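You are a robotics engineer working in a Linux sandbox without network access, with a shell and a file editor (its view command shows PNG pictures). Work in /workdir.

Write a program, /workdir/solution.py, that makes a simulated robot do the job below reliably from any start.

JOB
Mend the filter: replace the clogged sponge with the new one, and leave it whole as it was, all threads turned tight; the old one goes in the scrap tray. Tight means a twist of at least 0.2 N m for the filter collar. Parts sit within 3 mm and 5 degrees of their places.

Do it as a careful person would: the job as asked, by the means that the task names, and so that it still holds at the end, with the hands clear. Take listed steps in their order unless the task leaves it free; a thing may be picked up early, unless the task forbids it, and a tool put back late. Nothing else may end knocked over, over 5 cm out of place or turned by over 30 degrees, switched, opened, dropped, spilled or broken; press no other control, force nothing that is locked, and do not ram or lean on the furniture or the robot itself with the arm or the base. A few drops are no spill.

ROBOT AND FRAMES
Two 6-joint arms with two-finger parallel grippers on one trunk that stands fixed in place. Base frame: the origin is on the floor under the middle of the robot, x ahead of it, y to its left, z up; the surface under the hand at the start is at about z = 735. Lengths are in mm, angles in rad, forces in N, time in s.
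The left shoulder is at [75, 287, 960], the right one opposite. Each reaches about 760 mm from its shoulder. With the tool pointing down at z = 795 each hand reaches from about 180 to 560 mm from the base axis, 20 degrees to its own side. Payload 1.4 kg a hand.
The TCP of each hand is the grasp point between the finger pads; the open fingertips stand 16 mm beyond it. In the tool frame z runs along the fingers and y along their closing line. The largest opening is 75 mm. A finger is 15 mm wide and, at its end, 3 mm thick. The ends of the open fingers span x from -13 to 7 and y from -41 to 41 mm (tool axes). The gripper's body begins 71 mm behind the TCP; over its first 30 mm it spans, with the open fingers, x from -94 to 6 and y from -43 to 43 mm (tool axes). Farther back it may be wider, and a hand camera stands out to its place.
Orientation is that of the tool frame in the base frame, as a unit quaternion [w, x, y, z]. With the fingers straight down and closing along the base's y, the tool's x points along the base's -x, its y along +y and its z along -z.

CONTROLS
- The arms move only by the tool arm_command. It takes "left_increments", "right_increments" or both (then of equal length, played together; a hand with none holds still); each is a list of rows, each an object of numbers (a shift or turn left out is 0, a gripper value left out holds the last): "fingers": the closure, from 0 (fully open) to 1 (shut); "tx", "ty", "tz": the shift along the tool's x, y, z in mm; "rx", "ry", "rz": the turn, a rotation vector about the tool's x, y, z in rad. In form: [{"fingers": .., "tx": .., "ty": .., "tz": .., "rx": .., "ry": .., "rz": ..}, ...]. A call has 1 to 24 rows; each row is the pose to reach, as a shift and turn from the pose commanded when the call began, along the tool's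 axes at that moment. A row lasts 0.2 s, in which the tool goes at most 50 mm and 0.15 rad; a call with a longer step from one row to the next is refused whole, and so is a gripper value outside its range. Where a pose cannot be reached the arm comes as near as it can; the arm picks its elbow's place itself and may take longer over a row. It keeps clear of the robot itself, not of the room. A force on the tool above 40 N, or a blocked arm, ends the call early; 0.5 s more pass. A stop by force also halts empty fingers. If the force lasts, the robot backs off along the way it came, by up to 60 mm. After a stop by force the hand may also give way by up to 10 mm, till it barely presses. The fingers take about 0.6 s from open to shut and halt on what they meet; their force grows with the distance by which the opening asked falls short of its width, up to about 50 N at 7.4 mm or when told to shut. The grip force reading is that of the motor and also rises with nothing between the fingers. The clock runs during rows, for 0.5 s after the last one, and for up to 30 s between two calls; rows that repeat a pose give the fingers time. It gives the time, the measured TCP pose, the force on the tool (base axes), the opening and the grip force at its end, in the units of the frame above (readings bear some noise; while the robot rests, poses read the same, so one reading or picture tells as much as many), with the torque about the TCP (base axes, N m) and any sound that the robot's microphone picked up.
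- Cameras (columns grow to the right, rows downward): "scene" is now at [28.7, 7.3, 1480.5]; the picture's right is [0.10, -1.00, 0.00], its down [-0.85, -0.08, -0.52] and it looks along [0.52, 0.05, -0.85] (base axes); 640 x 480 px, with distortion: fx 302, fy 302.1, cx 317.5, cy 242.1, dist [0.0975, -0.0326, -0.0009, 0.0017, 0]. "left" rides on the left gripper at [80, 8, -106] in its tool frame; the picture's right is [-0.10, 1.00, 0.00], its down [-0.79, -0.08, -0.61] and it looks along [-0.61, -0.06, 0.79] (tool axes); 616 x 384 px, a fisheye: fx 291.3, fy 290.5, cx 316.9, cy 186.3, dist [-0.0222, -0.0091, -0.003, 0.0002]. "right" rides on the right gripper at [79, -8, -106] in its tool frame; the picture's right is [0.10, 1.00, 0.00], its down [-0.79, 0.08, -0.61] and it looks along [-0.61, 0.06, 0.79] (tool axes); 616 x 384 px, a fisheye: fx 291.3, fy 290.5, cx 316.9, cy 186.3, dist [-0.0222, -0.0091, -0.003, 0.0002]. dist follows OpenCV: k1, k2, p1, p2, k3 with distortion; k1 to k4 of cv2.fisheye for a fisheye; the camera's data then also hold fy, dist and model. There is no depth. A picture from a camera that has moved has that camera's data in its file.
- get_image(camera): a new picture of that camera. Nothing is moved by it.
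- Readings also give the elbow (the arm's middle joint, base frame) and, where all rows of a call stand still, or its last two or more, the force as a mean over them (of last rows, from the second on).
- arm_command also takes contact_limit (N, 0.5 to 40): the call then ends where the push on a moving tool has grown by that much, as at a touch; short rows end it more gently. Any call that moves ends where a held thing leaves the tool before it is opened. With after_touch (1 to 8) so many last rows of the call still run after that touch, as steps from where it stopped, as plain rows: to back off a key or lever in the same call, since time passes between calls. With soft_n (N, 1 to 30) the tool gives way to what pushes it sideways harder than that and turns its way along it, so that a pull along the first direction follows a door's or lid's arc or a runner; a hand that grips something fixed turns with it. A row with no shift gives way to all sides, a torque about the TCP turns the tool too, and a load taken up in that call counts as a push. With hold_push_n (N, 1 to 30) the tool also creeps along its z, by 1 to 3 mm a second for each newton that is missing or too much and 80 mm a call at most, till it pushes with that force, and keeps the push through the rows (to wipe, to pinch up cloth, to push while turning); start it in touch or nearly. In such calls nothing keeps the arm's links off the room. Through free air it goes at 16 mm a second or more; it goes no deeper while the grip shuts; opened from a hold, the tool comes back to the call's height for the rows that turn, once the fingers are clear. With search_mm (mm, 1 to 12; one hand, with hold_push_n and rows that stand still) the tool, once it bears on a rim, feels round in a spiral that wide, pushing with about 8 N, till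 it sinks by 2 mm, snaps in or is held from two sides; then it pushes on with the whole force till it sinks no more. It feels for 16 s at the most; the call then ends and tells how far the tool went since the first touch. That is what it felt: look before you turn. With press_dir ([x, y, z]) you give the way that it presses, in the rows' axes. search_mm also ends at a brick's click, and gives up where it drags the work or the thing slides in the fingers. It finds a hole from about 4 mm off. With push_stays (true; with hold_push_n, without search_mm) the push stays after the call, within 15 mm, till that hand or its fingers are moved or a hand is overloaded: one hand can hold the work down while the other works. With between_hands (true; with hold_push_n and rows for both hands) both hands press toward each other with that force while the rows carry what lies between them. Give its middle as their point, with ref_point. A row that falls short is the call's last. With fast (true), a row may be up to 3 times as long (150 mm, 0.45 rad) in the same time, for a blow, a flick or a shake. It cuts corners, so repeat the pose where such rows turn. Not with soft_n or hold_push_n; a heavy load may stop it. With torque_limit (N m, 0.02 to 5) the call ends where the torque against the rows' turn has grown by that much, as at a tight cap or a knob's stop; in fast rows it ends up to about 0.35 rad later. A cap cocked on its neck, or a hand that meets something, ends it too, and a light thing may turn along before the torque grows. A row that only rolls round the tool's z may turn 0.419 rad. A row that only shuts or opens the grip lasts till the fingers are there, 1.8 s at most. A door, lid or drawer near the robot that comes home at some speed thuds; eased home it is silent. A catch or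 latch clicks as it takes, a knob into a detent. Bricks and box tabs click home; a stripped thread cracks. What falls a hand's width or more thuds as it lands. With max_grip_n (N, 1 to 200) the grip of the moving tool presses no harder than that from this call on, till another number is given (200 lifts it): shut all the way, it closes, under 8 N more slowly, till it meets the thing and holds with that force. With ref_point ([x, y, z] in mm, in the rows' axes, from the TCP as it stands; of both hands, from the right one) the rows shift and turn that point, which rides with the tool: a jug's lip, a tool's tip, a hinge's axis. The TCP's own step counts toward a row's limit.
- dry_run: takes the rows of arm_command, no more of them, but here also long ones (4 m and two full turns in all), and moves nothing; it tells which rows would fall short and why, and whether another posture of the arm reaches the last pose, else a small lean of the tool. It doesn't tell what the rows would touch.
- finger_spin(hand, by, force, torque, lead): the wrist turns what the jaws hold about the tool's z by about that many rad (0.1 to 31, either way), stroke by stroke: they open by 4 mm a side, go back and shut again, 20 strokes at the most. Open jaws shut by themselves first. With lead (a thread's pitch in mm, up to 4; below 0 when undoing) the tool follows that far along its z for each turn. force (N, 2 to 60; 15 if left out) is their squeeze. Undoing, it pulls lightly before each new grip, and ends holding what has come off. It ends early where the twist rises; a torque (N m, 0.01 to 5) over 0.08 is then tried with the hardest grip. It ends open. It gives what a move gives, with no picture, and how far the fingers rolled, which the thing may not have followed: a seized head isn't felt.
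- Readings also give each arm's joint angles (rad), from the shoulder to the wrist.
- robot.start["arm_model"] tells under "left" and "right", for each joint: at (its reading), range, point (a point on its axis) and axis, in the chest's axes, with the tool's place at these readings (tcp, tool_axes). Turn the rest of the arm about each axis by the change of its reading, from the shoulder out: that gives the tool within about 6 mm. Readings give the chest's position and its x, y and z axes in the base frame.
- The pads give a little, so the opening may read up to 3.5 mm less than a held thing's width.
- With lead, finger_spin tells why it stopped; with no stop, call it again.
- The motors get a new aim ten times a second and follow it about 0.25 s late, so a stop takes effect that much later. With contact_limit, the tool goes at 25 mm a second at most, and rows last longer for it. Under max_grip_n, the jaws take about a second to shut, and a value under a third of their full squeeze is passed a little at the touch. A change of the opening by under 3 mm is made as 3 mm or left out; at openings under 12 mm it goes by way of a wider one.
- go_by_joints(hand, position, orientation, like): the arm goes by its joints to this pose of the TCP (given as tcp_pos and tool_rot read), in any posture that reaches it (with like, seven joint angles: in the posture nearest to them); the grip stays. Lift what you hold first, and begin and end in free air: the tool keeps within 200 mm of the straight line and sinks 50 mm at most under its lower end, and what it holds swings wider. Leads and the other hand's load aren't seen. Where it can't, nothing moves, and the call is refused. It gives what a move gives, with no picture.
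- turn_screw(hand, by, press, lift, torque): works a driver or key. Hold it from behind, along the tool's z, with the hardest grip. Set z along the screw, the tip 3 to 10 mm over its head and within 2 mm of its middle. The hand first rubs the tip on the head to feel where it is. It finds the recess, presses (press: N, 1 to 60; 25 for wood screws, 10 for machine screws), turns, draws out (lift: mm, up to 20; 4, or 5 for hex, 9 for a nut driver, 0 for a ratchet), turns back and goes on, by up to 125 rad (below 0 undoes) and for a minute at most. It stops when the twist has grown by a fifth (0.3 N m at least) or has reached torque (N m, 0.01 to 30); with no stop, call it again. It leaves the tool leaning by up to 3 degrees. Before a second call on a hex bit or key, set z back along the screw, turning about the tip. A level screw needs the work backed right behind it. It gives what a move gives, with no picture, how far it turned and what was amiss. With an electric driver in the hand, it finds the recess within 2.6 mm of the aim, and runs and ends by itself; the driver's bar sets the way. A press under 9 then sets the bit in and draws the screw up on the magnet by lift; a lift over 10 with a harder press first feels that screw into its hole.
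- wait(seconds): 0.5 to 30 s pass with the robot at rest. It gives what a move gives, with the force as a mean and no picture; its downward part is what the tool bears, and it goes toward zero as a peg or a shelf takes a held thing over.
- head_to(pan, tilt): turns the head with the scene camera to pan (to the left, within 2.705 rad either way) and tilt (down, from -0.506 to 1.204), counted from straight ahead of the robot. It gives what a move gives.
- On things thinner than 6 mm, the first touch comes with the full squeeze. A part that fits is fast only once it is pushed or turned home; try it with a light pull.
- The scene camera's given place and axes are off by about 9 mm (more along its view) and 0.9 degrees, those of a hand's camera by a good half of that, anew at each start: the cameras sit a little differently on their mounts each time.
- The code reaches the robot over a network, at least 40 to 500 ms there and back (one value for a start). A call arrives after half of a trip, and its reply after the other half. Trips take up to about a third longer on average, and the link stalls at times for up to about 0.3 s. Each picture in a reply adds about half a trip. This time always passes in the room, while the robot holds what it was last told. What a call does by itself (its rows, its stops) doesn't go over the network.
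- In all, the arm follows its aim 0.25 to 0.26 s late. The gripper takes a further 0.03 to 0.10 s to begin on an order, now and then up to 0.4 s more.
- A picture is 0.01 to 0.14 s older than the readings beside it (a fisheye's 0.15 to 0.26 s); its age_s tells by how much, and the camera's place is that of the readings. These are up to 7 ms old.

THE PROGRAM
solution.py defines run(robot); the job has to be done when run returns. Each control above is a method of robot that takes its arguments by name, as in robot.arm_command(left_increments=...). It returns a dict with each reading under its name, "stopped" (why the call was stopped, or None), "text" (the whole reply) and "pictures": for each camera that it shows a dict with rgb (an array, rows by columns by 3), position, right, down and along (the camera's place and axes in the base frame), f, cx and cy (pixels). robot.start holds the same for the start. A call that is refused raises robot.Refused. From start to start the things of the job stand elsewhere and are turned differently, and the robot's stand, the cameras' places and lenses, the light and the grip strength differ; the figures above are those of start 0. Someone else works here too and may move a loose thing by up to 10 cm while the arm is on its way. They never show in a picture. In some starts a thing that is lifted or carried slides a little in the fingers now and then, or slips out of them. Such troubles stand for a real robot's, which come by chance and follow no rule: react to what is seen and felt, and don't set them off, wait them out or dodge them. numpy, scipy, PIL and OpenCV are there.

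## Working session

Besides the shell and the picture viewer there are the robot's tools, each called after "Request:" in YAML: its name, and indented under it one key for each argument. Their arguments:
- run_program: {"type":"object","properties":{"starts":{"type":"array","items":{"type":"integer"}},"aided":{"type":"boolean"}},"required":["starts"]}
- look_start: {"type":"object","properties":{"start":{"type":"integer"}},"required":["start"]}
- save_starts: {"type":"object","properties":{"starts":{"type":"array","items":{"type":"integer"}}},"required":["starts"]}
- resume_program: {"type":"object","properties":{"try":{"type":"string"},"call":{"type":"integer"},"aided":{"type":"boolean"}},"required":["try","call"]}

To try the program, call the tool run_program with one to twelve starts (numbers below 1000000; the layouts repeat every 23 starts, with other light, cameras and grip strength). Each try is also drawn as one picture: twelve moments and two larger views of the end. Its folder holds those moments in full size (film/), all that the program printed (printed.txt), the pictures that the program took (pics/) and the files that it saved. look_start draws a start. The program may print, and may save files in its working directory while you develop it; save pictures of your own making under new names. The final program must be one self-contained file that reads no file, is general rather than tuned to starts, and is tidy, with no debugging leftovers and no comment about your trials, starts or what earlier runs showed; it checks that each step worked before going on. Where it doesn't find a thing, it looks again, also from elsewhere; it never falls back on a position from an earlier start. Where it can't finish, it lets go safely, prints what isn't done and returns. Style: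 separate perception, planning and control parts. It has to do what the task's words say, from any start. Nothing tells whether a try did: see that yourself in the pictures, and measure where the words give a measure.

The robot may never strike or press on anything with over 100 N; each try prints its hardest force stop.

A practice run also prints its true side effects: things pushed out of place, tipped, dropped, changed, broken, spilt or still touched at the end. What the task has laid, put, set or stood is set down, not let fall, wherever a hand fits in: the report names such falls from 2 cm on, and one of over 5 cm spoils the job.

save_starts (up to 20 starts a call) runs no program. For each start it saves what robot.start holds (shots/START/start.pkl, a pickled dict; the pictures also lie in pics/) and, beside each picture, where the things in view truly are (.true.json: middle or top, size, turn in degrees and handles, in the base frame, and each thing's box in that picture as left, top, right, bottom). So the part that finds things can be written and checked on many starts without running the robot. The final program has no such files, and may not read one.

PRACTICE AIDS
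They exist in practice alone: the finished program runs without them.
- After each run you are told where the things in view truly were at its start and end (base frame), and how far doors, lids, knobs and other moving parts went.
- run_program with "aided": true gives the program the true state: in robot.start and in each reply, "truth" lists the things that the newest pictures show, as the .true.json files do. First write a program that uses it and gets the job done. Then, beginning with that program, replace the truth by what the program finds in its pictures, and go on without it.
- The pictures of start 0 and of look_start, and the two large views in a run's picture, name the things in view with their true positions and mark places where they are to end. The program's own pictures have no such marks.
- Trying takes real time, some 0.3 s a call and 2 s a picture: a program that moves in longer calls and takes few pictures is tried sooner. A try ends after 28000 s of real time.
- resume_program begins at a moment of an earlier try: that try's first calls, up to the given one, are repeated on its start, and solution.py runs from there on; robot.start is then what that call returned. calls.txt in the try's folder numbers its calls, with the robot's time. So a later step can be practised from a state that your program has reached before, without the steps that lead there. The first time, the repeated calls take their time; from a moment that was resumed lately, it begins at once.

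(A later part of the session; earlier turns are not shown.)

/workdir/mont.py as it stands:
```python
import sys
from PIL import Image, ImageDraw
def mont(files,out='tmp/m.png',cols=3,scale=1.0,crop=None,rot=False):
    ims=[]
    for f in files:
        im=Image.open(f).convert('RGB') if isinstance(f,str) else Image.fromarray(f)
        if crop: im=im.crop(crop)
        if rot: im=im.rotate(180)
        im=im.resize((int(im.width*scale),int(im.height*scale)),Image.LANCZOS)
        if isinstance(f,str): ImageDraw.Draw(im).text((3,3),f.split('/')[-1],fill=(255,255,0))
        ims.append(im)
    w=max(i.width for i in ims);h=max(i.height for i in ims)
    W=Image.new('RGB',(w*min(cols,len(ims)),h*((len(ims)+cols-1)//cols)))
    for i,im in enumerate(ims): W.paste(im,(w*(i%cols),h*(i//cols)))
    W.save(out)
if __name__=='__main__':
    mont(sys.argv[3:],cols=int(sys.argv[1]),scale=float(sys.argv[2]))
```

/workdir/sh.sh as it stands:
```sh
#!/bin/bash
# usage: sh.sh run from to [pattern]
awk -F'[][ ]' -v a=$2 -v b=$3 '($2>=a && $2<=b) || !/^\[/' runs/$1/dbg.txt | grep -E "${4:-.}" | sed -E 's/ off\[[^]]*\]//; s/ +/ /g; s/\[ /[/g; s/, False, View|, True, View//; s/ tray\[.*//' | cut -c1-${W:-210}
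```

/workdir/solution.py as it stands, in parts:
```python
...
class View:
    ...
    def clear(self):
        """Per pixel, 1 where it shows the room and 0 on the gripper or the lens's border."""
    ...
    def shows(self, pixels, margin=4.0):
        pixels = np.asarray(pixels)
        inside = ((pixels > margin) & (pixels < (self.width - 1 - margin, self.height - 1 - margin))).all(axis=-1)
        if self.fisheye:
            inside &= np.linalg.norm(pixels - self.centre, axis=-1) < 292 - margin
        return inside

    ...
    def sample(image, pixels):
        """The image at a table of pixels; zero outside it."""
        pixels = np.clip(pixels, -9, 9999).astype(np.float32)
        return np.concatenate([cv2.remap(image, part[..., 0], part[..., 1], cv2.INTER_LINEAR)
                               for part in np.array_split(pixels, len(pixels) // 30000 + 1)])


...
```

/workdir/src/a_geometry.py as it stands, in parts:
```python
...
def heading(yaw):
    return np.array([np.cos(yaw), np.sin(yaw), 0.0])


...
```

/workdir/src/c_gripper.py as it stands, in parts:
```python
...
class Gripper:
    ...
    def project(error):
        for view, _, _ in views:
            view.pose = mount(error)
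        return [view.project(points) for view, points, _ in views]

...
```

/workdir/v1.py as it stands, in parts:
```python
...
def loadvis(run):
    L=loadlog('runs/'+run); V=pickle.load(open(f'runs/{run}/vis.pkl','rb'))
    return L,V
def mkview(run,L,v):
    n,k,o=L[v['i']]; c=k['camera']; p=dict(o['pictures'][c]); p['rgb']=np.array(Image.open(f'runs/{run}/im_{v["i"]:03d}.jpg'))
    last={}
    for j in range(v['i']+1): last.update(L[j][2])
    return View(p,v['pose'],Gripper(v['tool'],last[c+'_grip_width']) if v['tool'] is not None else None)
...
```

Request:
run_program:
  starts: [70,74,75,80,87,83,89,77,72,79,90,85]
  aided: true

```text
start 70: the program ran to its end; ended at 906 s after 374 calls; force stops 0; side effects: none; picture: runs/024_start70/film.png
truly, at the start (base frame, mm): filter foot middle [496.0, 22.0, 805.0], turned -76.0 degrees; new sponge middle [406.0, -122.0, 769.0], turned 163.0 degrees; filter collar middle [496.0, 22.0, 842.0], turned -76.0 degrees; lift tube middle [496.0, 22.0, 895.0], turned -76.0 degrees; clogged sponge middle [496.0, 22.0, 809.0], turned -76.0 degrees; airlift scrap top [473.0, 212.0, 748.0], turned -89.0 degrees; scrap tray middle [473.0, 212.0, 755.0], turned -89.0 degrees; filter work board middle [526.0, 33.0, 739.0], turned -89.0 degrees; filter leaflet middle [685.0, 36.0, 877.0], turned -89.0 degrees
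truly, at the end (base frame, mm): filter foot middle [457.0, 38.0, 805.0], turned -111.0 degrees; new sponge middle [458.0, 38.0, 809.0], turned 141.0 degrees; filter collar middle [457.0, 38.0, 842.0], turned -77.0 degrees; lift tube middle [457.0, 38.0, 895.0], turned -77.0 degrees; clogged sponge middle [480.0, 213.0, 773.0], turned -54.0 degrees; airlift scrap top [473.0, 212.0, 748.0], turned -89.0 degrees; scrap tray middle [473.0, 212.0, 755.0], turned -89.0 degrees

start 74: the program ran to its end; ended at 575 s after 246 calls; force stops 0; side effects: airlift sponge is still touched; picture: runs/024_start74/film.png
truly, at the start (base frame, mm): filter foot middle [237.0, -197.0, 805.0], turned -156.0 degrees; filter collar middle [237.0, -197.0, 842.0], turned -156.0 degrees; lift tube middle [237.0, -197.0, 895.0], turned -156.0 degrees; clogged sponge middle [237.0, -197.0, 809.0], turned -156.0 degrees; airlift scrap top [453.0, -172.0, 748.0], turned -135.0 degrees; filter work board middle [361.0, -335.0, 739.0], turned -135.0 degrees; filter leaflet middle [474.0, -447.0, 877.0], turned -135.0 degrees; scrap tray middle [453.0, -172.0, 755.0], turned -135.0 degrees
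truly, at the end (base frame, mm): filter foot middle [249.0, -192.0, 805.0], turned -132.0 degrees; new sponge middle [185.0, -208.0, 792.0], turned -1.0 degrees; filter collar middle [347.0, -292.0, 752.0], turned -137.0 degrees; lift tube middle [329.0, -69.0, 786.0], turned -99.0 degrees; clogged sponge middle [457.0, -169.0, 773.0], turned 166.0 degrees; airlift scrap top [453.0, -172.0, 748.0], turned -135.0 degrees; filter leaflet middle [474.0, -447.0, 877.0], turned -135.0 degrees; filter work board middle [361.0, -335.0, 739.0], turned -135.0 degrees; scrap tray middle [453.0, -172.0, 755.0], turned -135.0 degrees
Gave up because no hand can get at the new sponge. Not done: put the new sponge on; screw the collar on tight; push the lift tube home.

start 75: the program ran to its end; ended at 426 s after 180 calls; force stops 0; side effects: none; picture: runs/024_start75/film.png
truly, at the start (base frame, mm): filter foot middle [244.0, 166.0, 805.0], turned -63.0 degrees; new sponge middle [481.0, 189.0, 769.0], turned 70.0 degrees; filter collar middle [244.0, 166.0, 842.0], turned -63.0 degrees; lift tube middle [244.0, 166.0, 895.0], turned -63.0 degrees; clogged sponge middle [244.0, 166.0, 809.0], turned -63.0 degrees; airlift scrap top [210.0, 369.0, 748.0], turned -44.0 degrees; scrap tray middle [210.0, 369.0, 755.0], turned -44.0 degrees; filter leaflet middle [485.0, 393.0, 877.0], turned -44.0 degrees; filter work board middle [374.0, 279.0, 739.0], turned -44.0 degrees
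truly, at the end (base frame, mm): filter foot middle [248.0, 160.0, 805.0], turned -52.0 degrees; new sponge middle [481.0, 189.0, 769.0], turned 70.0 degrees; filter collar middle [407.0, 82.0, 752.0], turned -39.0 degrees; lift tube middle [285.0, 17.0, 786.0], turned -122.0 degrees; clogged sponge middle [203.0, 390.0, 773.0], turned -26.0 degrees; airlift scrap top [215.0, 373.0, 748.0], turned -44.0 degrees; scrap tray middle [215.0, 373.0, 755.0], turned -44.0 degrees; filter leaflet middle [485.0, 393.0, 877.0], turned -44.0 degrees; filter work board middle [374.0, 279.0, 739.0], turned -44.0 degrees
Gave up because no hand can get at the clogged sponge. Not done: put the clogged sponge in the scrap tray; put the new sponge on; screw the collar on tight; push the lift tube home.

start 80: the program ran to its end; ended at 818 s after 392 calls; force stops 0; side effects: none; picture: runs/024_start80/film.png
truly, at the start (base frame, mm): filter foot middle [462.0, 46.0, 805.0], turned -170.0 degrees; new sponge middle [414.0, -244.0, 769.0], turned -84.0 degrees; filter collar middle [462.0, 46.0, 842.0], turned -170.0 degrees; lift tube middle [462.0, 46.0, 895.0], turned -170.0 degrees; clogged sponge middle [462.0, 46.0, 809.0], turned -170.0 degrees; airlift scrap top [680.0, 76.0, 748.0], turned -134.0 degrees; filter work board middle [590.0, -88.0, 739.0], turned -134.0 degrees
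truly, at the end (base frame, mm): filter foot middle [451.0, 52.0, 805.0], turned 106.0 degrees; new sponge middle [450.0, 52.0, 809.0], turned -127.0 degrees; filter collar middle [451.0, 52.0, 842.0], turned 29.0 degrees; lift tube middle [451.0, 52.0, 895.0], turned -175.0 degrees; clogged sponge middle [673.0, 77.0, 773.0], turned -153.0 degrees; airlift scrap top [680.0, 76.0, 748.0], turned -134.0 degrees

start 87: the program ran to its end; ended at 745 s after 371 calls; force stops 0; side effects: none; picture: runs/024_start87/film.png
truly, at the start (base frame, mm): filter foot middle [472.0, 70.0, 805.0], turned -70.0 degrees; new sponge middle [608.0, -26.0, 769.0], turned 112.0 degrees; filter collar middle [472.0, 70.0, 842.0], turned -70.0 degrees; lift tube middle [472.0, 70.0, 895.0], turned -70.0 degrees; clogged sponge middle [472.0, 70.0, 809.0], turned -70.0 degrees; airlift scrap top [558.0, 224.0, 748.0], turned -89.0 degrees; scrap tray middle [558.0, 224.0, 755.0], turned -89.0 degrees; filter work board middle [611.0, 45.0, 739.0], turned -89.0 degrees
truly, at the end (base frame, mm): filter foot middle [468.0, 79.0, 805.0], turned -142.0 degrees; new sponge middle [469.0, 79.0, 809.0], turned 71.0 degrees; filter collar middle [468.0, 79.0, 842.0], turned 117.0 degrees; lift tube middle [468.0, 79.0, 895.0], turned -71.0 degrees; clogged sponge middle [566.0, 224.0, 773.0], turned -47.0 degrees; airlift scrap top [558.0, 224.0, 748.0], turned -89.0 degrees

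start 83: the program ran to its end; ended at 688 s after 310 calls; force stops 1, the hardest at 40 N; side effects: none; picture: runs/024_start83/film.png
truly, at the start (base frame, mm): filter foot middle [432.0, -100.0, 805.0], turned -109.0 degrees; new sponge middle [380.0, -304.0, 769.0], turned -156.0 degrees; filter collar middle [432.0, -100.0, 842.0], turned -109.0 degrees; lift tube middle [432.0, -100.0, 895.0], turned -109.0 degrees; clogged sponge middle [432.0, -100.0, 809.0], turned -109.0 degrees; airlift scrap top [417.0, 67.0, 748.0], turned -89.0 degrees; filter work board middle [469.0, -112.0, 739.0], turned -89.0 degrees; scrap tray middle [417.0, 67.0, 755.0], turned -89.0 degrees; filter leaflet middle [627.0, -111.0, 877.0], turned -89.0 degrees
truly, at the end (base frame, mm): filter foot middle [442.0, -101.0, 805.0], turned -172.0 degrees; new sponge middle [442.0, -101.0, 809.0], turned 171.0 degrees; filter collar middle [442.0, -101.0, 842.0], turned -115.0 degrees; lift tube middle [442.0, -101.0, 895.0], turned -109.0 degrees; clogged sponge middle [430.0, 59.0, 773.0], turned -90.0 degrees; airlift scrap top [417.0, 67.0, 748.0], turned -89.0 degrees

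start 89: the program ran to its end; ended at 886 s after 366 calls; force stops 0; side effects: none; picture: runs/024_start89/film.png
truly, at the start (base frame, mm): filter foot middle [406.0, 11.0, 805.0], turned -55.0 degrees; new sponge middle [516.0, -111.0, 769.0], turned -90.0 degrees; filter collar middle [406.0, 11.0, 842.0], turned -55.0 degrees; lift tube middle [406.0, 11.0, 895.0], turned -55.0 degrees; clogged sponge middle [406.0, 11.0, 809.0], turned -55.0 degrees; airlift scrap top [504.0, 223.0, 748.0], turned -90.0 degrees; scrap tray middle [504.0, 223.0, 755.0], turned -90.0 degrees; filter work board middle [553.0, 42.0, 739.0], turned -90.0 degrees
truly, at the end (base frame, mm): filter foot middle [415.0, 5.0, 805.0], turned -109.0 degrees; new sponge middle [415.0, 6.0, 809.0], turned -129.0 degrees; filter collar middle [415.0, 5.0, 842.0], turned -49.0 degrees; lift tube middle [415.0, 5.0, 895.0], turned -30.0 degrees; clogged sponge middle [513.0, 225.0, 773.0], turned -20.0 degrees; airlift scrap top [504.0, 223.0, 748.0], turned -90.0 degrees

start 77: the program ran to its end; ended at 708 s after 323 calls; force stops 0; side effects: none; picture: runs/024_start77/film.png
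truly, at the start (base frame, mm): filter foot middle [418.0, 88.0, 805.0], turned -101.0 degrees; new sponge middle [300.0, 64.0, 769.0], turned 32.0 degrees; filter collar middle [418.0, 88.0, 842.0], turned -101.0 degrees; lift tube middle [418.0, 88.0, 895.0], turned -101.0 degrees; clogged sponge middle [418.0, 88.0, 809.0], turned -101.0 degrees; airlift scrap top [397.0, 299.0, 748.0], turned -88.0 degrees; scrap tray middle [397.0, 299.0, 755.0], turned -88.0 degrees; filter work board middle [455.0, 121.0, 739.0], turned -88.0 degrees; filter leaflet middle [613.0, 128.0, 877.0], turned -88.0 degrees
truly, at the end (base frame, mm): filter foot middle [433.0, 73.0, 805.0], turned -153.0 degrees; new sponge middle [432.0, 72.0, 809.0], turned -25.0 degrees; filter collar middle [433.0, 73.0, 842.0], turned 115.0 degrees; lift tube middle [433.0, 73.0, 895.0], turned -101.0 degrees; clogged sponge middle [413.0, 296.0, 773.0], turned -45.0 degrees; airlift scrap top [397.0, 299.0, 748.0], turned -88.0 degrees; scrap tray middle [397.0, 299.0, 755.0], turned -88.0 degrees

start 72: the program ran to its end; ended at 704 s after 334 calls; force stops 0; side effects: none; picture: runs/024_start72/film.png
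truly, at the start (base frame, mm): filter foot middle [346.0, -112.0, 805.0], turned -91.0 degrees; new sponge middle [510.0, -202.0, 769.0], turned 115.0 degrees; filter collar middle [346.0, -112.0, 842.0], turned -91.0 degrees; lift tube middle [346.0, -112.0, 895.0], turned -91.0 degrees; clogged sponge middle [346.0, -112.0, 809.0], turned -91.0 degrees; airlift scrap top [468.0, 185.0, 748.0], turned -91.0 degrees; scrap tray middle [468.0, 185.0, 755.0], turned -91.0 degrees; filter work board middle [514.0, 4.0, 739.0], turned -91.0 degrees; filter leaflet middle [673.0, 0.0, 877.0], turned -91.0 degrees
truly, at the end (base frame, mm): filter foot middle [368.0, -93.0, 805.0], turned -168.0 degrees; new sponge middle [368.0, -93.0, 809.0], turned 23.0 degrees; filter collar middle [368.0, -93.0, 842.0], turned -67.0 degrees; lift tube middle [368.0, -93.0, 895.0], turned -120.0 degrees; clogged sponge middle [468.0, 187.0, 773.0], turned -9.0 degrees; airlift scrap top [468.0, 185.0, 748.0], turned -91.0 degrees; scrap tray middle [468.0, 185.0, 755.0], turned -91.0 degrees

start 79: the program ran to its end; ended at 682 s after 308 calls; force stops 0; side effects: none; picture: runs/024_start79/film.png
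truly, at the start (base frame, mm): filter foot middle [393.0, -117.0, 805.0], turned -78.0 degrees; new sponge middle [567.0, -303.0, 769.0], turned -76.0 degrees; filter collar middle [393.0, -117.0, 842.0], turned -78.0 degrees; lift tube middle [393.0, -117.0, 895.0], turned -78.0 degrees; clogged sponge middle [393.0, -117.0, 809.0], turned -78.0 degrees; airlift scrap top [497.0, 79.0, 748.0], turned -89.0 degrees; filter work board middle [550.0, -100.0, 739.0], turned -89.0 degrees; scrap tray middle [497.0, 79.0, 755.0], turned -89.0 degrees; filter leaflet middle [709.0, -98.0, 877.0], turned -89.0 degrees
truly, at the end (base frame, mm): filter foot middle [405.0, -107.0, 805.0], turned -132.0 degrees; new sponge middle [405.0, -107.0, 809.0], turned -132.0 degrees; filter collar middle [405.0, -107.0, 842.0], turned -83.0 degrees; lift tube middle [405.0, -107.0, 895.0], turned -100.0 degrees; clogged sponge middle [501.0, 76.0, 773.0], turned -48.0 degrees; airlift scrap top [498.0, 79.0, 748.0], turned -89.0 degrees

start 90: the program ran to its end; ended at 563 s after 259 calls; force stops 0; side effects: none; picture: runs/024_start90/film.png
truly, at the start (base frame, mm): filter foot middle [343.0, -90.0, 805.0], turned -84.0 degrees; new sponge middle [490.0, -159.0, 769.0], turned -71.0 degrees; filter collar middle [343.0, -90.0, 842.0], turned -84.0 degrees; lift tube middle [343.0, -90.0, 895.0], turned -84.0 degrees; clogged sponge middle [343.0, -90.0, 809.0], turned -84.0 degrees; airlift scrap top [445.0, 199.0, 748.0], turned -88.0 degrees; scrap tray middle [445.0, 199.0, 755.0], turned -88.0 degrees; filter work board middle [501.0, 21.0, 739.0], turned -88.0 degrees; filter leaflet middle [660.0, 27.0, 877.0], turned -88.0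 degrees
truly, at the end (base frame, mm): filter foot middle [345.0, -91.0, 805.0], turned -45.0 degrees; new sponge middle [467.0, -201.0, 769.0], turned -74.0 degrees; filter collar middle [386.0, -147.0, 758.0], turned -125.0 degrees; lift tube middle [245.0, 32.0, 786.0], turned -83.0 degrees; clogged sponge middle [451.0, 204.0, 773.0], turned -5.0 degrees; airlift scrap top [445.0, 199.0, 748.0], turned -88.0 degrees; scrap tray middle [445.0, 199.0, 755.0], turned -88.0 degrees
Gave up because the filter isn't where it was. Not done: put the new sponge on; screw the collar on tight; push the lift tube home.

start 85: the program ran to its end; ended at 664 s after 320 calls; force stops 0; side effects: none; picture: runs/024_start85/film.png
truly, at the start (base frame, mm): filter foot middle [401.0, -38.0, 805.0], turned -107.0 degrees; new sponge middle [384.0, -220.0, 769.0], turned -109.0 degrees; filter collar middle [401.0, -38.0, 842.0], turned -107.0 degrees; lift tube middle [401.0, -38.0, 895.0], turned -107.0 degrees; clogged sponge middle [401.0, -38.0, 809.0], turned -107.0 degrees; airlift scrap top [465.0, 153.0, 748.0], turned -93.0 degrees; scrap tray middle [465.0, 153.0, 755.0], turned -93.0 degrees; filter work board middle [507.0, -29.0, 739.0], turned -93.0 degrees; filter leaflet middle [665.0, -37.0, 877.0], turned -93.0 degrees
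truly, at the end (base frame, mm): filter foot middle [408.0, -32.0, 805.0], turned 115.0 degrees; new sponge middle [408.0, -33.0, 809.0], turned 129.0 degrees; filter collar middle [408.0, -32.0, 842.0], turned 176.0 degrees; lift tube middle [408.0, -32.0, 895.0], turned -129.0 degrees; clogged sponge middle [467.0, 157.0, 773.0], turned -79.0 degrees; airlift scrap top [466.0, 153.0, 748.0], turned -93.0 degrees
```

```bash
cd /workdir; for d in runs/024*; do echo "== $d"; grep -E "TROUBLE|TEXT" $d/dbg.txt | grep -v "heard: \(pop\|snap\)" | sed -E 's/ +/ /g' | cut -c1-200; done
```

```text
== runs/024_start70
== runs/024_start72
[173 383s] TEXT ['stopped in row 2 (right hand): the held thing left the tool; the commanded pose is now the measured one']
== runs/024_start74
[143 330s] TEXT ['stopped in row 2 (right hand): the held thing left the tool; the commanded pose is now the measured one']
[145 336s] TROUBLE in take : the clogged sponge slipped out of the fingers
[171 402s] TEXT ['stopped in row 2 (right hand): the held thing left the tool; the commanded pose is now the measured one']
[189 441s] TEXT ["right hand out of reach, approached as far as the arm can: row 1 (row 1: the arm would meet the robot's body; short by 5.0 mm and 0.0 rad)"]
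[194 450s] TEXT ['stopped in row 2 (right hand): the held thing left the tool; the commanded pose is now the measured one']
[219 501s] TROUBLE in fit_new_sponge : the new sponge doesn't show on the post
[227 520s] TROUBLE in rearrangement : no hand can get at the new sponge
[232 536s] TROUBLE in rearrangement : no hand can get at the new sponge
[237 552s] TROUBLE in rearrangement : no hand can get at the new sponge
[240 559s] TROUBLE in rearrangement : no hand can get at the new sponge
[243 565s] TROUBLE in rearrangement : no hand can get at the new sponge
== runs/024_start75
[138 328s] TEXT ['stopped in row 2 (left hand): the held thing left the tool; the commanded pose is now the measured one']
[150 355s] TROUBLE in scrap_old_sponge : the clogged sponge isn't in the scrap tray
[160 381s] TEXT ["left hand out of reach, approached as far as the arm can: row 1 (row 1: the arm would meet the robot's body; short by 14.0 mm and 0.017 rad)"]
[160 381s] TROUBLE in take : a pose was out of reach
[165 393s] TROUBLE in scrap_old_sponge : the clogged sponge isn't in the scrap tray
[170 402s] TROUBLE in rearrangement : no hand can get at the clogged sponge
[173 408s] TROUBLE in scrap_old_sponge : the clogged sponge isn't in the scrap tray
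[178 418s] TROUBLE in rearrangement : no hand can get at the clogged sponge
== runs/024_start77
[165 368s] TEXT ['stopped in row 14 (left hand): the held thing left the tool; the commanded pose is now the measured one']
[167 369s] TROUBLE in thread_on : the new sponge slipped out of the fingers
== runs/024_start79
[132 312s] TEXT ['stopped in row 2 (left hand): the held thing left the tool; the commanded pose is now the measured one']
[155 360s] TEXT ['stopped in row 2 (right hand): the held thing left the tool; the commanded pose is now the measured one']
== runs/024_start80
[192 420s] TEXT ['stopped in row 2 (right hand): the held thing left the tool; the commanded pose is now the measured one']
== runs/024_start83
[133 314s] TEXT ['stopped in row 2 (right hand): the held thing left the tool; the commanded pose is now the measured one']
[157 368s] TEXT ['stopped in row 2 (right hand): the held thing left the tool; the commanded pose is now the measured one']
[261 594s] TEXT ['stopped in row 1 (right hand): the force on the tool passed its limit at 40 N (the readings are from after the stop); the commanded pose is now the measured one']
== runs/024_start85
[137 300s] TEXT ['stopped in row 2 (left hand): the held thing left the tool; the commanded pose is now the measured one']
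[160 344s] TEXT ['stopped in row 2 (right hand): the held thing left the tool; the commanded pose is now the measured one']
== runs/024_start87
[149 315s] TEXT ['stopped in row 2 (left hand): the held thing left the tool; the commanded pose is now the measured one']
[174 366s] TEXT ['stopped in row 2 (right hand): the held thing left the tool; the commanded pose is now the measured one']
== runs/024_start89
[168 425s] TEXT ['stopped in row 2 (right hand): the held thing left the tool; the commanded pose is now the measured one']
[218 547s] TROUBLE in thread_on : the collar catches on the post
== runs/024_start90
[9 22s] TROUBLE in inspect : the filter can't be made out
[59 131s] TROUBLE in inspect : the filter can't be made out
[66 146s] TROUBLE in inspect : the filter can't be made out
[73 160s] TROUBLE in inspect : the filter can't be made out
[175 402s] TEXT ['heard: thud']
[179 412s] TROUBLE in remove_collar : the collar doesn't show on the post
[198 461s] TEXT ['stopped in row 2 (left hand): the held thing left the tool; the commanded pose is now the measured one']
[229 524s] TROUBLE in thread_on : the filter isn't where it was
[233 528s] TROUBLE in thread_on : the filter isn't where it was
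[237 532s] TROUBLE in thread_on : the filter isn't where it was
[241 536s] TROUBLE in thread_on : the filter isn't where it was
[245 540s] TROUBLE in thread_on : the filter isn't where it was
[249 544s] TROUBLE in thread_on : the filter isn't where it was
```

```bash
cd /workdir && W=230 ./sh.sh 024_start90 0 75 | head -70
```

```text
[0 0s] find_filter()
[5 12s] = spot(View, filter) True Body([360.2 -95.9 744.9]/[-0.4 0. ] m0.64 q0.79) -> [360.6 -96. 744. ]/[0. 0.]
[5 12s] = spot(View, new sponge) True Body([511.8 -167.7 742.1]/[-1. 0.6] m0.89 q0.89) -> [510.5 -167.3 744. ]/[0. 0.]
[5 12s] tray [471.5 195.2 744. ]/[0. 0.] 0.79
[5 12s] remove_tube()
[5 12s] pull_tube()
[5 12s] inspect(right, filter)
[7 18s] = sight(right, filter, 135.00) MISSED None -> [360.6 -96. 744. ] sh[0. 0.] foot[343,-90,805]y-84t0
[9 22s] = sight(right, filter, 135.00) MISSED None -> [360.6 -96. 744. ] sh[0. 0.] foot[343,-90,805]y-84t0
[9 22s] TROUBLE in inspect : the filter can't be made out
[9 22s] recover()
[10 24s] retrieve(filter)
[10 24s] search(filter)
[12 29s] = spot(View, filter) True Body([360.2 -95.8 744.9]/[-0.4 0. ] m0.64 q0.79) -> [360.6 -96. 744. ]/[0. 0.]
[12 29s] remove_tube()
[12 29s] pull_tube()
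[12 29s] inspect(right, filter)
[14 34s] = sight(right, filter, 135.00) MISSED None -> [360.6 -96. 744. ] sh[0. 0.] foot[343,-90,805]y-84t0
[16 38s] = sight(right, filter, 135.00) ok Body([345.9 -89.5 742.1]/[-0. 0.3] m0.78 q0.85) -> [360.6 -96. 743.9] sh[15.7 -8.4] foot[343,-90,805]y-84t0
[16 38s] inspect(left, filter)
[19 47s] = sight(left, filter, 135.00) ok Body([334.2 -95.7 742.6]/[2.6 1.7] m0.60 q0.82) -> [360.6 -96. 744. ] sh[8.6 -13.1] foot[343,-90,805]y-84t0
[19 47s] = tug(list) (left, [-49.5 1.1 25.3]/[23.4 -0.5], [360.6 -96. 852. ]/[0. 0.], [-3.5 0. 72. ]/[10.3 0. ])
[19 47s] press_foot(left, [-49.5 1.1 25.3]/[23.4 -0.5])
[21 56s] = sight(left, filter, 30.00) ok Body([358. -97.3 748.6]/[-0.5 0.9] m0.78 q0.82) -> [360.6 -96. 745.1] sh[11.8 -6.8] foot[343,-90,805]y-84t0
[23 59s] = sight(left, filter, 20.00) ok Body([361.5 -95.3 744.8]/[0.1 0.2] m0.79 q0.80) -> [360.6 -96. 744.4] sh[10.7 -7.6] foot[343,-90,805]y-84t0
[26 66s] = settle([309.1 -94.9 789.7]/[23.4 -0.5], 1.50) err [-0.2 -0.3 0.6] 0.001
[27 66s] = sight(left, filter) ok Body([360.6 -95.6 744.3]/[0.1 0. ] m0.82 q0.75) -> [360.6 -96. 744.2] sh[10.7 -8.5] foot[343,-90,805]y-84t0
[30 74s] = settle([311.1 -94.9 771.5]/[23.4 -0.5], 1.50, 3.00) err [0.7 1.7 4.8] 0.004
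[31 75s] = press_foot l [310.4 -92.7 773. ] F[-0.3 1. 16.6] T[6 -13 -2] w0.0 g33.5 foot[344,-90,805]y-84t0 new[490,-159,769]y-71t0 collar[344,-90,842]y-84t0 tube[344,-90,895]y-84t0 clogged[344,-90,809]y-84t0
[33 81s] = sight(right, filter, 24.00) MISSED None -> [360.6 -96. 744.2] sh[15.7 -8.4] foot[344,-90,805]y-84t0
[37 90s] = settle([358.7 -98.9 924.2]/[5.6 8.6], 1.50) err [0.4 0.9 0.5] 0.008
[38 90s] = sight(right, filter, 6.00) MISSED None -> [360.6 -96. 744.2] sh[15.7 -8.4] foot[344,-90,805]y-84t0
[39 92s] = clasp(right, lift tube) r [360.5 -98.8 924.7] F[1. 0.1 -0.9] T[-3 20 -1] w21.4 g49.7
[40 94s] two r [361.3 -99.1 926.3] F[2.6 1.7 -12.2] T[-13 -14 -5] w21.4 g49.9 l [310.8 -92.6 773. ] F[-0.5 1. 16.1] T[3 -17 2] w0.0 g32.8 foot[344,-91,805]y-84t0 tube[344,-91,895]y-84t0
[41 97s] TEXT ['heard: pop']
[41 97s] two r [372.1 -90.3 966.1] F[-0.6 -0.6 1.2] T[-3 1 3] w21.4 g50.6 l [310.6 -92.9 772.9] F[-1.3 -2.1 18.8] T[-14 -9 -3] w0.0 g32.3 foot[345,-90,805]y-84t0 tube[358,-80,937]y-85t5
[45 101s] held lift tube w 21.4 None rel[15.3 10.2 193.1] true[13. 9. 193.] tube[358,-81,937]y-85t5
[45 101s] park(right)
[47 110s] set_down(right, [263.1 30. 744. ]/[0. 0.])
[49 114s] held lift tube w 21.4 q0.78 [-1.6 0.4 1.1]/[2.6 -0.3] rel[-102. 125.8 77. ] true[-104. 123. 74.] tube[241,33,818]y-83t3
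[54 124s] = set_down r [261.2 26.1 864.9] F[1.1 1.9 -0.7] T[-2 2 1] w50.2 g0.1 foot[345,-90,805]y-84t0 new[490,-159,769]y-71t0 collar[345,-90,842]y-84t0 tube[245,32,786]y-83t0 clogged[344,-90,809]y-84t0
[55 124s] = sight(right, lift tube, 24.00) ok Body([266.1 36.1 746.3]/[-1.6 -3.5] m0.00 q0.73) -> [265.3 34.3 744.4] sh[15.7 -8.4] tube[245,32,786]y-83t0
[55 124s] remove_collar()
[55 124s] = strokes((left, right)) (right, [-3.5 0. 19. ]/[14.2 0. ], -1.15, 2.35)
[55 124s] inspect(right, filter)
[57 128s] = sight(right, filter, 135.00) MISSED None -> [360.6 -96. 744.2] sh[15.7 -8.4] foot[345,-90,805]y-84t0
[59 131s] = sight(right, filter, 135.00) MISSED None -> [360.6 -96. 744.2] sh[15.7 -8.4] foot[345,-90,805]y-84t0
[59 131s] TROUBLE in inspect : the filter can't be made out
[59 131s] recover()
[60 133s] retrieve(filter)
[60 133s] search(filter)
[62 138s] = spot(View, filter) True Body([362.3 -96.9 744.3]/[-1.2 0.4] m0.60 q0.75) -> [362.5 -96.9 744. ]/[0. 0.]
[62 138s] remove_collar()
[62 138s] = strokes((left, right)) (right, [-3.5 0. 19. ]/[14.2 0. ], -1.16, 2.34)
[62 138s] inspect(right, filter)
[64 142s] = sight(right, filter, 135.00) MISSED None -> [362.5 -96.9 744. ] sh[15.7 -8.4] foot[345,-90,805]y-84t0
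[66 146s] = sight(right, filter, 135.00) MISSED None -> [362.5 -96.9 744. ] sh[15.7 -8.4] foot[345,-90,805]y-84t0
[66 146s] TROUBLE in inspect : the filter can't be made out
[66 146s] recover()
[67 147s] retrieve(filter)
[67 147s] search(filter)
[69 152s] = spot(View, filter) True Body([362.4 -97. 744.2]/[-1.1 0.9] m0.61 q0.76) -> [362.4 -97. 744. ]/[0. 0.]
[69 152s] remove_collar()
[69 152s] = strokes((left, right)) (right, [-3.5 0. 19. ]/[14.2 0. ], -1.16, 2.34)
[69 152s] inspect(right, filter)
[71 157s] = sight(right, filter, 135.00) MISSED None -> [362.4 -97. 744. ] sh[15.7 -8.4] foot[345,-90,805]y-84t0
[73 160s] = sight(right, filter, 135.00) MISSED None -> [362.4 -97. 744. ] sh[15.7 -8.4] foot[345,-90,805]y-84t0
[73 160s] TROUBLE in inspect : the filter can't be made out
[73 160s] recover()
[74 162s] retrieve(filter)
```

```bash
cd /workdir && ./py mont.py 3 1.0 runs/024_start90/im_00{5,7,9}.jpg runs/024_start90/im_057.jpg runs/024_start90/im_229.jpg runs/024_start90/im_179.jpg 2>&1 | tail -3; ls runs/024_start90 | head -20 | tr '\n' ' '
```

```text
calls.txt dbg.txt film film.png im_005.jpg im_007.jpg im_009.jpg im_012.jpg im_014.jpg im_016.jpg im_019.jpg im_021.jpg im_023.jpg im_027.jpg im_033.jpg im_038.jpg im_045.jpg im_049.jpg im_055.jpg im_057.jpg 
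```

```bash
cd /workdir && ./py mont.py 3 0.9 runs/024_start90/im_00{7,9}.jpg runs/024_start90/im_016.jpg runs/024_start90/im_019.jpg runs/024_start90/im_229.jpg runs/024_start90/im_179.jpg; cat v1.py dev.py | head -90
```

```text
import sys,types
from dev import *
m=types.ModuleType('sol'); sys.modules['sol']=m
for k,v in list(globals().items()):
    if isinstance(v,type): setattr(m,k,v)
def loadvis(run):
    L=loadlog('runs/'+run); V=pickle.load(open(f'runs/{run}/vis.pkl','rb'))
    return L,V
def mkview(run,L,v):
    n,k,o=L[v['i']]; c=k['camera']; p=dict(o['pictures'][c]); p['rgb']=np.array(Image.open(f'runs/{run}/im_{v["i"]:03d}.jpg'))
    last={}
    for j in range(v['i']+1): last.update(L[j][2])
    return View(p,v['pose'],Gripper(v['tool'],last[c+'_grip_width']) if v['tool'] is not None else None)
if __name__=='__main__':
    out=[]
    for spec in sys.argv[1:]:
        run,idx=spec.split(':'); idx=list(map(int,idx.split(',')))
        L,V=loadvis(run)
        for v in V:
            if v['name']=='find_held' and v['i'] in idx:
                view=mkview(run,L,v); (part,pose,op),_=pickle.loads(v['args']); b=pickle.loads(v['out']) or pickle.loads(v['last'])
                a=Body(part.shape,pose); a.scale=b.scale
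                pa=view.project(a.pose.apply(a.outline(view)[0]))
                out.append(draw(view,[b],extra=[pa],size=460))
    mont(out,cols=3)
import glob,pickle,json,sys
import numpy as np
from PIL import Image, ImageDraw
from mont import mont
np.set_printoptions(precision=2,suppress=True,linewidth=200)
for f in sorted(glob.glob('/workdir/src/[a-y]_*.py')): exec(compile(open(f).read(),f,'exec'))
def draw(view,bodies,s=3,box=None,extra=(),gam=0.75,rot=False,size=None):
    px=[view.project(b.pose.apply(b.outline(view,[o for o in bodies if o is not b])[0])) for b in bodies]+[np.atleast_2d(e) for e in extra]
    A=np.vstack(px) if px else np.zeros((0,2))
    if box is None:
        if len(A)==0: box=(0,0,view.width,view.height)
        else:
            c=(A.min(0)+A.max(0))/2; h=(A.max(0)-A.min(0)).max()/2+12; box=tuple(int(v) for v in np.r_[c-h,c+h])
    if size: s=size/(box[2]-box[0])
    im=Image.fromarray((255*(view.rgb/255)**gam).astype('uint8')).crop(box); im=im.resize((int(im.width*s),int(im.height*s)),Image.BICUBIC)
    d=ImageDraw.Draw(im)
    for P,c in zip(px,['red','yellow','cyan','magenta']*5):
        for u,v in (P-box[:2]+0.5)*s: d.rectangle([u-.5,v-.5,u+.5,v+.5],fill=c)
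    return np.array(im.rotate(180) if rot else im)
def loadlog(d): return pickle.load(open(d+'/log.pkl','rb'))
def pics(log,cam=None):
    last={}
    for i,(n,k,o) in enumerate(log):
        last.update(o)
        for c,p in o.get('pictures',{}).items():
            if cam is None or c in cam: yield i,c,p,dict(last)
def truth(o): return {t['name']:t for t in o.get('truth',[])}
def shot(s):
    d=pickle.load(open(f'shots/{s}/start.pkl','rb')); T={}
    for c in ['scene','left','right']:
        for t in json.load(open(f'shots/{s}/pics/000_{c}.true.json'))['things']: T[t['name']]=t
    return d,T
def toolpose(o,h):
    q=o[h+'_tool_rot']; return Pose(o[h+'_tcp_pos'],Rotation.from_quat([*q[1:],q[0]]).as_matrix())
def nominal(h):
    s=1 if h=='left' else -1
    R=np.array([[-0.0976*s,0.9952,0],[-0.7873,-0.0772*s,-0.6117],[-0.6088,-0.0597*s,0.7911]]).T
    return Pose([79.5,8*s,-105.9],Rotation.from_matrix(R).as_matrix())
def campose(p): return Pose(p['position'],Rotation.from_matrix(np.column_stack([p['right'],p['down'],p['along']])).as_matrix())
```

View /workdir/tmp/m.png

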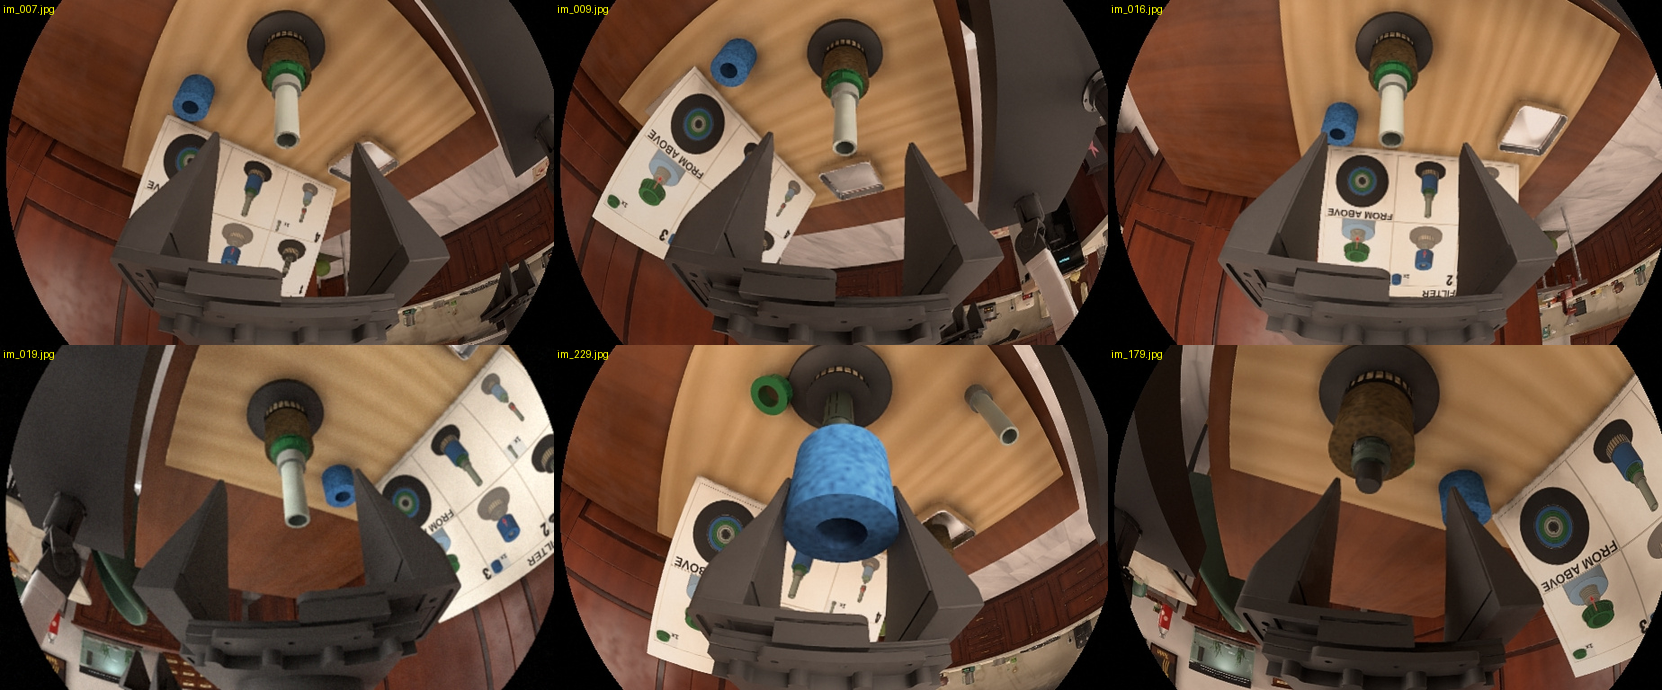

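```bash
cd /workdir && cat > an20.py <<'EOF'
from v1 import *
# true board tone (by projecting board points) vs the balance, for all cameras of a set of runs
for d in sorted(sum((glob.glob(a) for a in sys.argv[1:]),[])):
    run=d.split('/')[1]; L,V=loadvis(run); out={}
    for v in V:
        if v['name']!='find_body' or not v['truth']: continue
        cam=L[v['i']][1]['camera']
        if len(out.get(cam,[]))>=6: continue
        view=mkview(run,L,v); logs=np.log(cv2.GaussianBlur(view.rgb,(0,0),0.7)+8.0)
        tone=np.dstack([logs[...,0]-logs[...,1],logs[...,2]-logs[...,1],logs[...,1]])
        T={t['name']:t for t in v['truth']}
        if 'filter foot' not in T: continue
        c=np.r_[T['filter foot']['centre'][:2],744]
        P=c+np.array([r*heading(a) for r in (80,95) for a in np.arange(0,6.28,0.2)])
        px=view.project(P); ok=view.shows(px)&(view.sample(view.clear(),px[None])[0]>0.99)
        if ok.sum()<15: continue
        t=np.median(view.sample(tone,px[None])[0][ok],axis=0); bal=(tone-view.tone)[0,0]+(0.18,-0.32,0)
        out.setdefault(cam,[]).append(np.r_[t,(t-bal)[:2]])
    print(run,' | '.join(f"{c[0]} {np.median(o,0)[:3]} d{np.abs(np.array(o)[:,3:]).max(0)}" for c,o in sorted(out.items())))
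EOF
./py an20.py 'runs/024*' 'runs/021*'; W=230 ./sh.sh 024_start90 150 181 | cut -c1-230
```

```text
021_start46 l [ 0.28 -0.39  4.77] d[0.01 0.02] | r [ 0.21 -0.35  4.79] d[0.   0.02] | s [ 0.25 -0.37  4.86] d[0. 0.]
021_start47 l [ 0.19 -0.33  4.79] d[0.14 0.17] | r [ 0.19 -0.33  4.81] d[0.01 0.01] | s [ 0.2  -0.3   4.74] d[0.01 0.  ]
021_start48 l [ 0.17 -0.3   4.64] d[0.01 0.01] | r [ 0.18 -0.32  4.88] d[0.   0.01] | s [ 0.2  -0.32  4.73] d[0.01 0.  ]
021_start51 l [ 0.22 -0.34  4.72] d[0.01 0.01] | r [ 0.19 -0.32  4.64] d[0.02 0.03] | s [ 0.17 -0.32  4.69] d[0.01 0.01]
021_start52 l [ 0.2  -0.36  4.69] d[0.01 0.02] | r [ 0.13 -0.31  4.7 ] d[0.01 0.02] | s [ 0.18 -0.32  4.71] d[0.01 0.01]
021_start53 l [ 0.14 -0.29  4.89] d[0.01 0.01] | r [ 0.12 -0.26  5.11] d[0.   0.01] | s [ 0.14 -0.3   4.9 ] d[0.   0.01]
021_start57 l [ 0.16 -0.3   4.71] d[0.07 0.12] | r [ 0.23 -0.32  4.81] d[0.01 0.01] | s [ 0.18 -0.29  4.77] d[0. 0.]
021_start60 l [ 0.24 -0.31  4.72] d[0.01 0.01] | r [ 0.17 -0.31  4.84] d[0.05 0.09] | s [ 0.18 -0.29  4.83] d[0.01 0.01]
021_start64 l [ 0.2  -0.32  4.75] d[0.18 0.27] | r [ 0.16 -0.28  5.  ] d[0.01 0.02] | s [ 0.15 -0.25  5.  ] d[0. 0.]
021_start66 l [ 0.22 -0.37  4.7 ] d[0.01 0.02] | r [ 0.27 -0.42  4.84] d[0.02 0.02] | s [ 0.24 -0.38  4.81] d[0. 0.]
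024_start70 l [ 0.14 -0.33  4.97] d[0.1  0.03] | r [ 0.17 -0.32  5.11] d[0.01 0.02] | s [ 0.14 -0.3   4.91] d[0. 0.]
024_start72 l [ 0.21 -0.35  4.65] d[0.01 0.01] | r [ 0.15 -0.34  4.98] d[0.02 0.03] | s [ 0.18 -0.29  4.71] d[0.01 0.01]
024_start74 l [ 0.25 -0.45  4.82] d[0.03 0.06] | r [ 0.2  -0.4   4.79] d[0.02 0.02] | s [ 0.19 -0.38  4.79] d[0.02 0.02]
024_start75 l [ 0.18 -0.33  4.47] d[0.02 0.01] | r [ 0.27 -0.36  4.66] d[0.01 0.02] | s [ 0.19 -0.35  4.63] d[0.01 0.01]
024_start77 l [ 0.16 -0.33  4.55] d[0.02 0.02] | r [ 0.25 -0.38  4.82] d[0.03 0.02] | s [ 0.22 -0.39  4.72] d[0.01 0.  ]
024_start79 l [ 0.22 -0.39  4.66] d[0.01 0.01] | r [ 0.21 -0.42  4.86] d[0.01 0.02] | s [ 0.24 -0.37  4.65] d[0.01 0.  ]
024_start80 l [ 0.16 -0.33  4.79] d[0.05 0.05] | r [ 0.19 -0.34  4.82] d[0.01 0.01] | s [ 0.21 -0.28  4.67] d[0. 0.]
024_start83 l [ 0.18 -0.37  4.79] d[0.01 0.01] | r [ 0.2  -0.37  4.99] d[0.02 0.04] | s [ 0.23 -0.38  5.  ] d[0.01 0.  ]
024_start85 l [ 0.2  -0.32  4.96] d[0.01 0.01] | r [ 0.2  -0.31  5.05] d[0.01 0.02] | s [ 0.23 -0.31  4.95] d[0.01 0.  ]
024_start87 l [ 0.16 -0.28  4.69] d[0.12 0.17] | r [ 0.19 -0.33  4.89] d[0.02 0.02] | s [ 0.17 -0.34  4.81] d[0.   0.01]
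024_start89 l [ 0.21 -0.38  4.77] d[0.01 0.01] | r [ 0.21 -0.38  4.86] d[0.02 0.01] | s [ 0.21 -0.36  4.8 ] d[0. 0.]
024_start90 l [ 0.24 -0.35  4.72] d[0.01 0.01] | r [ 0.29 -0.4   4.87] d[0.15 0.3 ] | s [ 0.24 -0.37  4.64] d[0.   0.01]
[152 349s] = sight(right, filter, 15.00) ok Body([360.1 -91.4 744.2]/[-0.3 -0.2] m0.85 q0.82) -> [359.6 -91.8 744.1] sh[17. -8.4] foot[344,-86,805]y-83t0
[152 349s] level collar 99.96 m0.90 q0.67 [-0.2 1. 100. ] foot[344,-86,805]y-83t0 collar[344,-86,851]y-48t0
[153 352s] = settle([358.2 -88.6 860.6]/[5.7 -13. ], 1.80, 4.00) err [-0. 1.1 0.5] 0.004
[154 354s] = clasp(right, collar) r [358.3 -87.4 861.2] F[0.6 -0.6 1.1] T[7 9 0] w44.2 g50.0
[156 362s] = bear(list, [-0. -0. -6.]) r [363.3 -97.5 860.2] F[-5.3 -2.8 3.6] T[8 0 -24] w43.9 g49.3 foot[343,-91,805]y114t0 collar[343,-91,851]y150t0 tube[245,32,786]y-83t0
[157 363s] lifts_foot(right, collar, [-3.5 0. 19. ]/[14.2 0. ])
[160 368s] = lifts_foot True r [363.3 -96.3 869.4] F[3. 1.1 6.6] T[-7 13 1] w43.9 g49.3 foot[340,-93,805]y114t0 new[490,-159,769]y-71t0 collar[343,-91,860]y150t0 tube[245,32,786]y-83t0 clogged[341,-92,809]y114t0
[165 380s] = sight(right, filter, 15.00) ok Body([356.2 -99.3 743.9]/[0.8 0.5] m0.85 q0.82) -> [357.6 -98.5 743.9] sh[17. -8.4] foot[340,-93,805]y114t0
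[165 380s] level collar 100.18 m0.90 q0.66 [-0.9 0.6 100.2] foot[340,-93,805]y114t0 collar[340,-93,851]y153t0
[167 385s] = settle([356.2 -95.3 860.6]/[5.7 -13. ], 1.80, 4.00) err [-0.6 -0.8 -1.4] 0.007
[168 386s] = clasp(right, collar) r [355.8 -95.9 859.2] F[-1.6 -1.8 -0.6] T[8 1 -1] w44.2 g50.1
[170 394s] = bear(list, [-0. -0. -6.]) r [366.1 -95.9 858.6] F[-4.5 -2.3 3.9] T[10 2 -15] w44.2 g49.6 foot[346,-89,805]y-46t0 collar[346,-89,851]y-6t0 tube[245,32,786]y-83t0
[171 396s] lifts_foot(right, collar, [-3.5 0. 19. ]/[14.2 0. ])
[174 400s] = lifts_foot True r [367.5 -93. 868. ] F[2.1 1.9 7.4] T[1 17 1] w44.2 g49.9 foot[344,-91,805]y-45t0 new[490,-159,769]y-71t0 collar[348,-89,860]y-6t0 tube[245,32,786]y-83t0 clogged[344,-92,809]y-45t0
[175 402s] TEXT ['heard: thud']
[179 412s] = sight(right, filter, 15.00) ok Body([361.2 -97.1 743.9]/[-0.1 -0.2] m0.49 q0.71) -> [360.9 -97.6 744. ] sh[17. -8.4] foot[344,-91,805]y-45t0
[179 412s] level collar None m0.03 q0.13 [2.3 1.5 111.1] foot[344,-91,805]y-45t0 collar[386,-147,758]y-125t159
[179 412s] TROUBLE in remove_collar : the collar doesn't show on the post
[179 412s] recover()
[181 415s] retrieve(collar)
[181 415s] inspect(left, filter)
```

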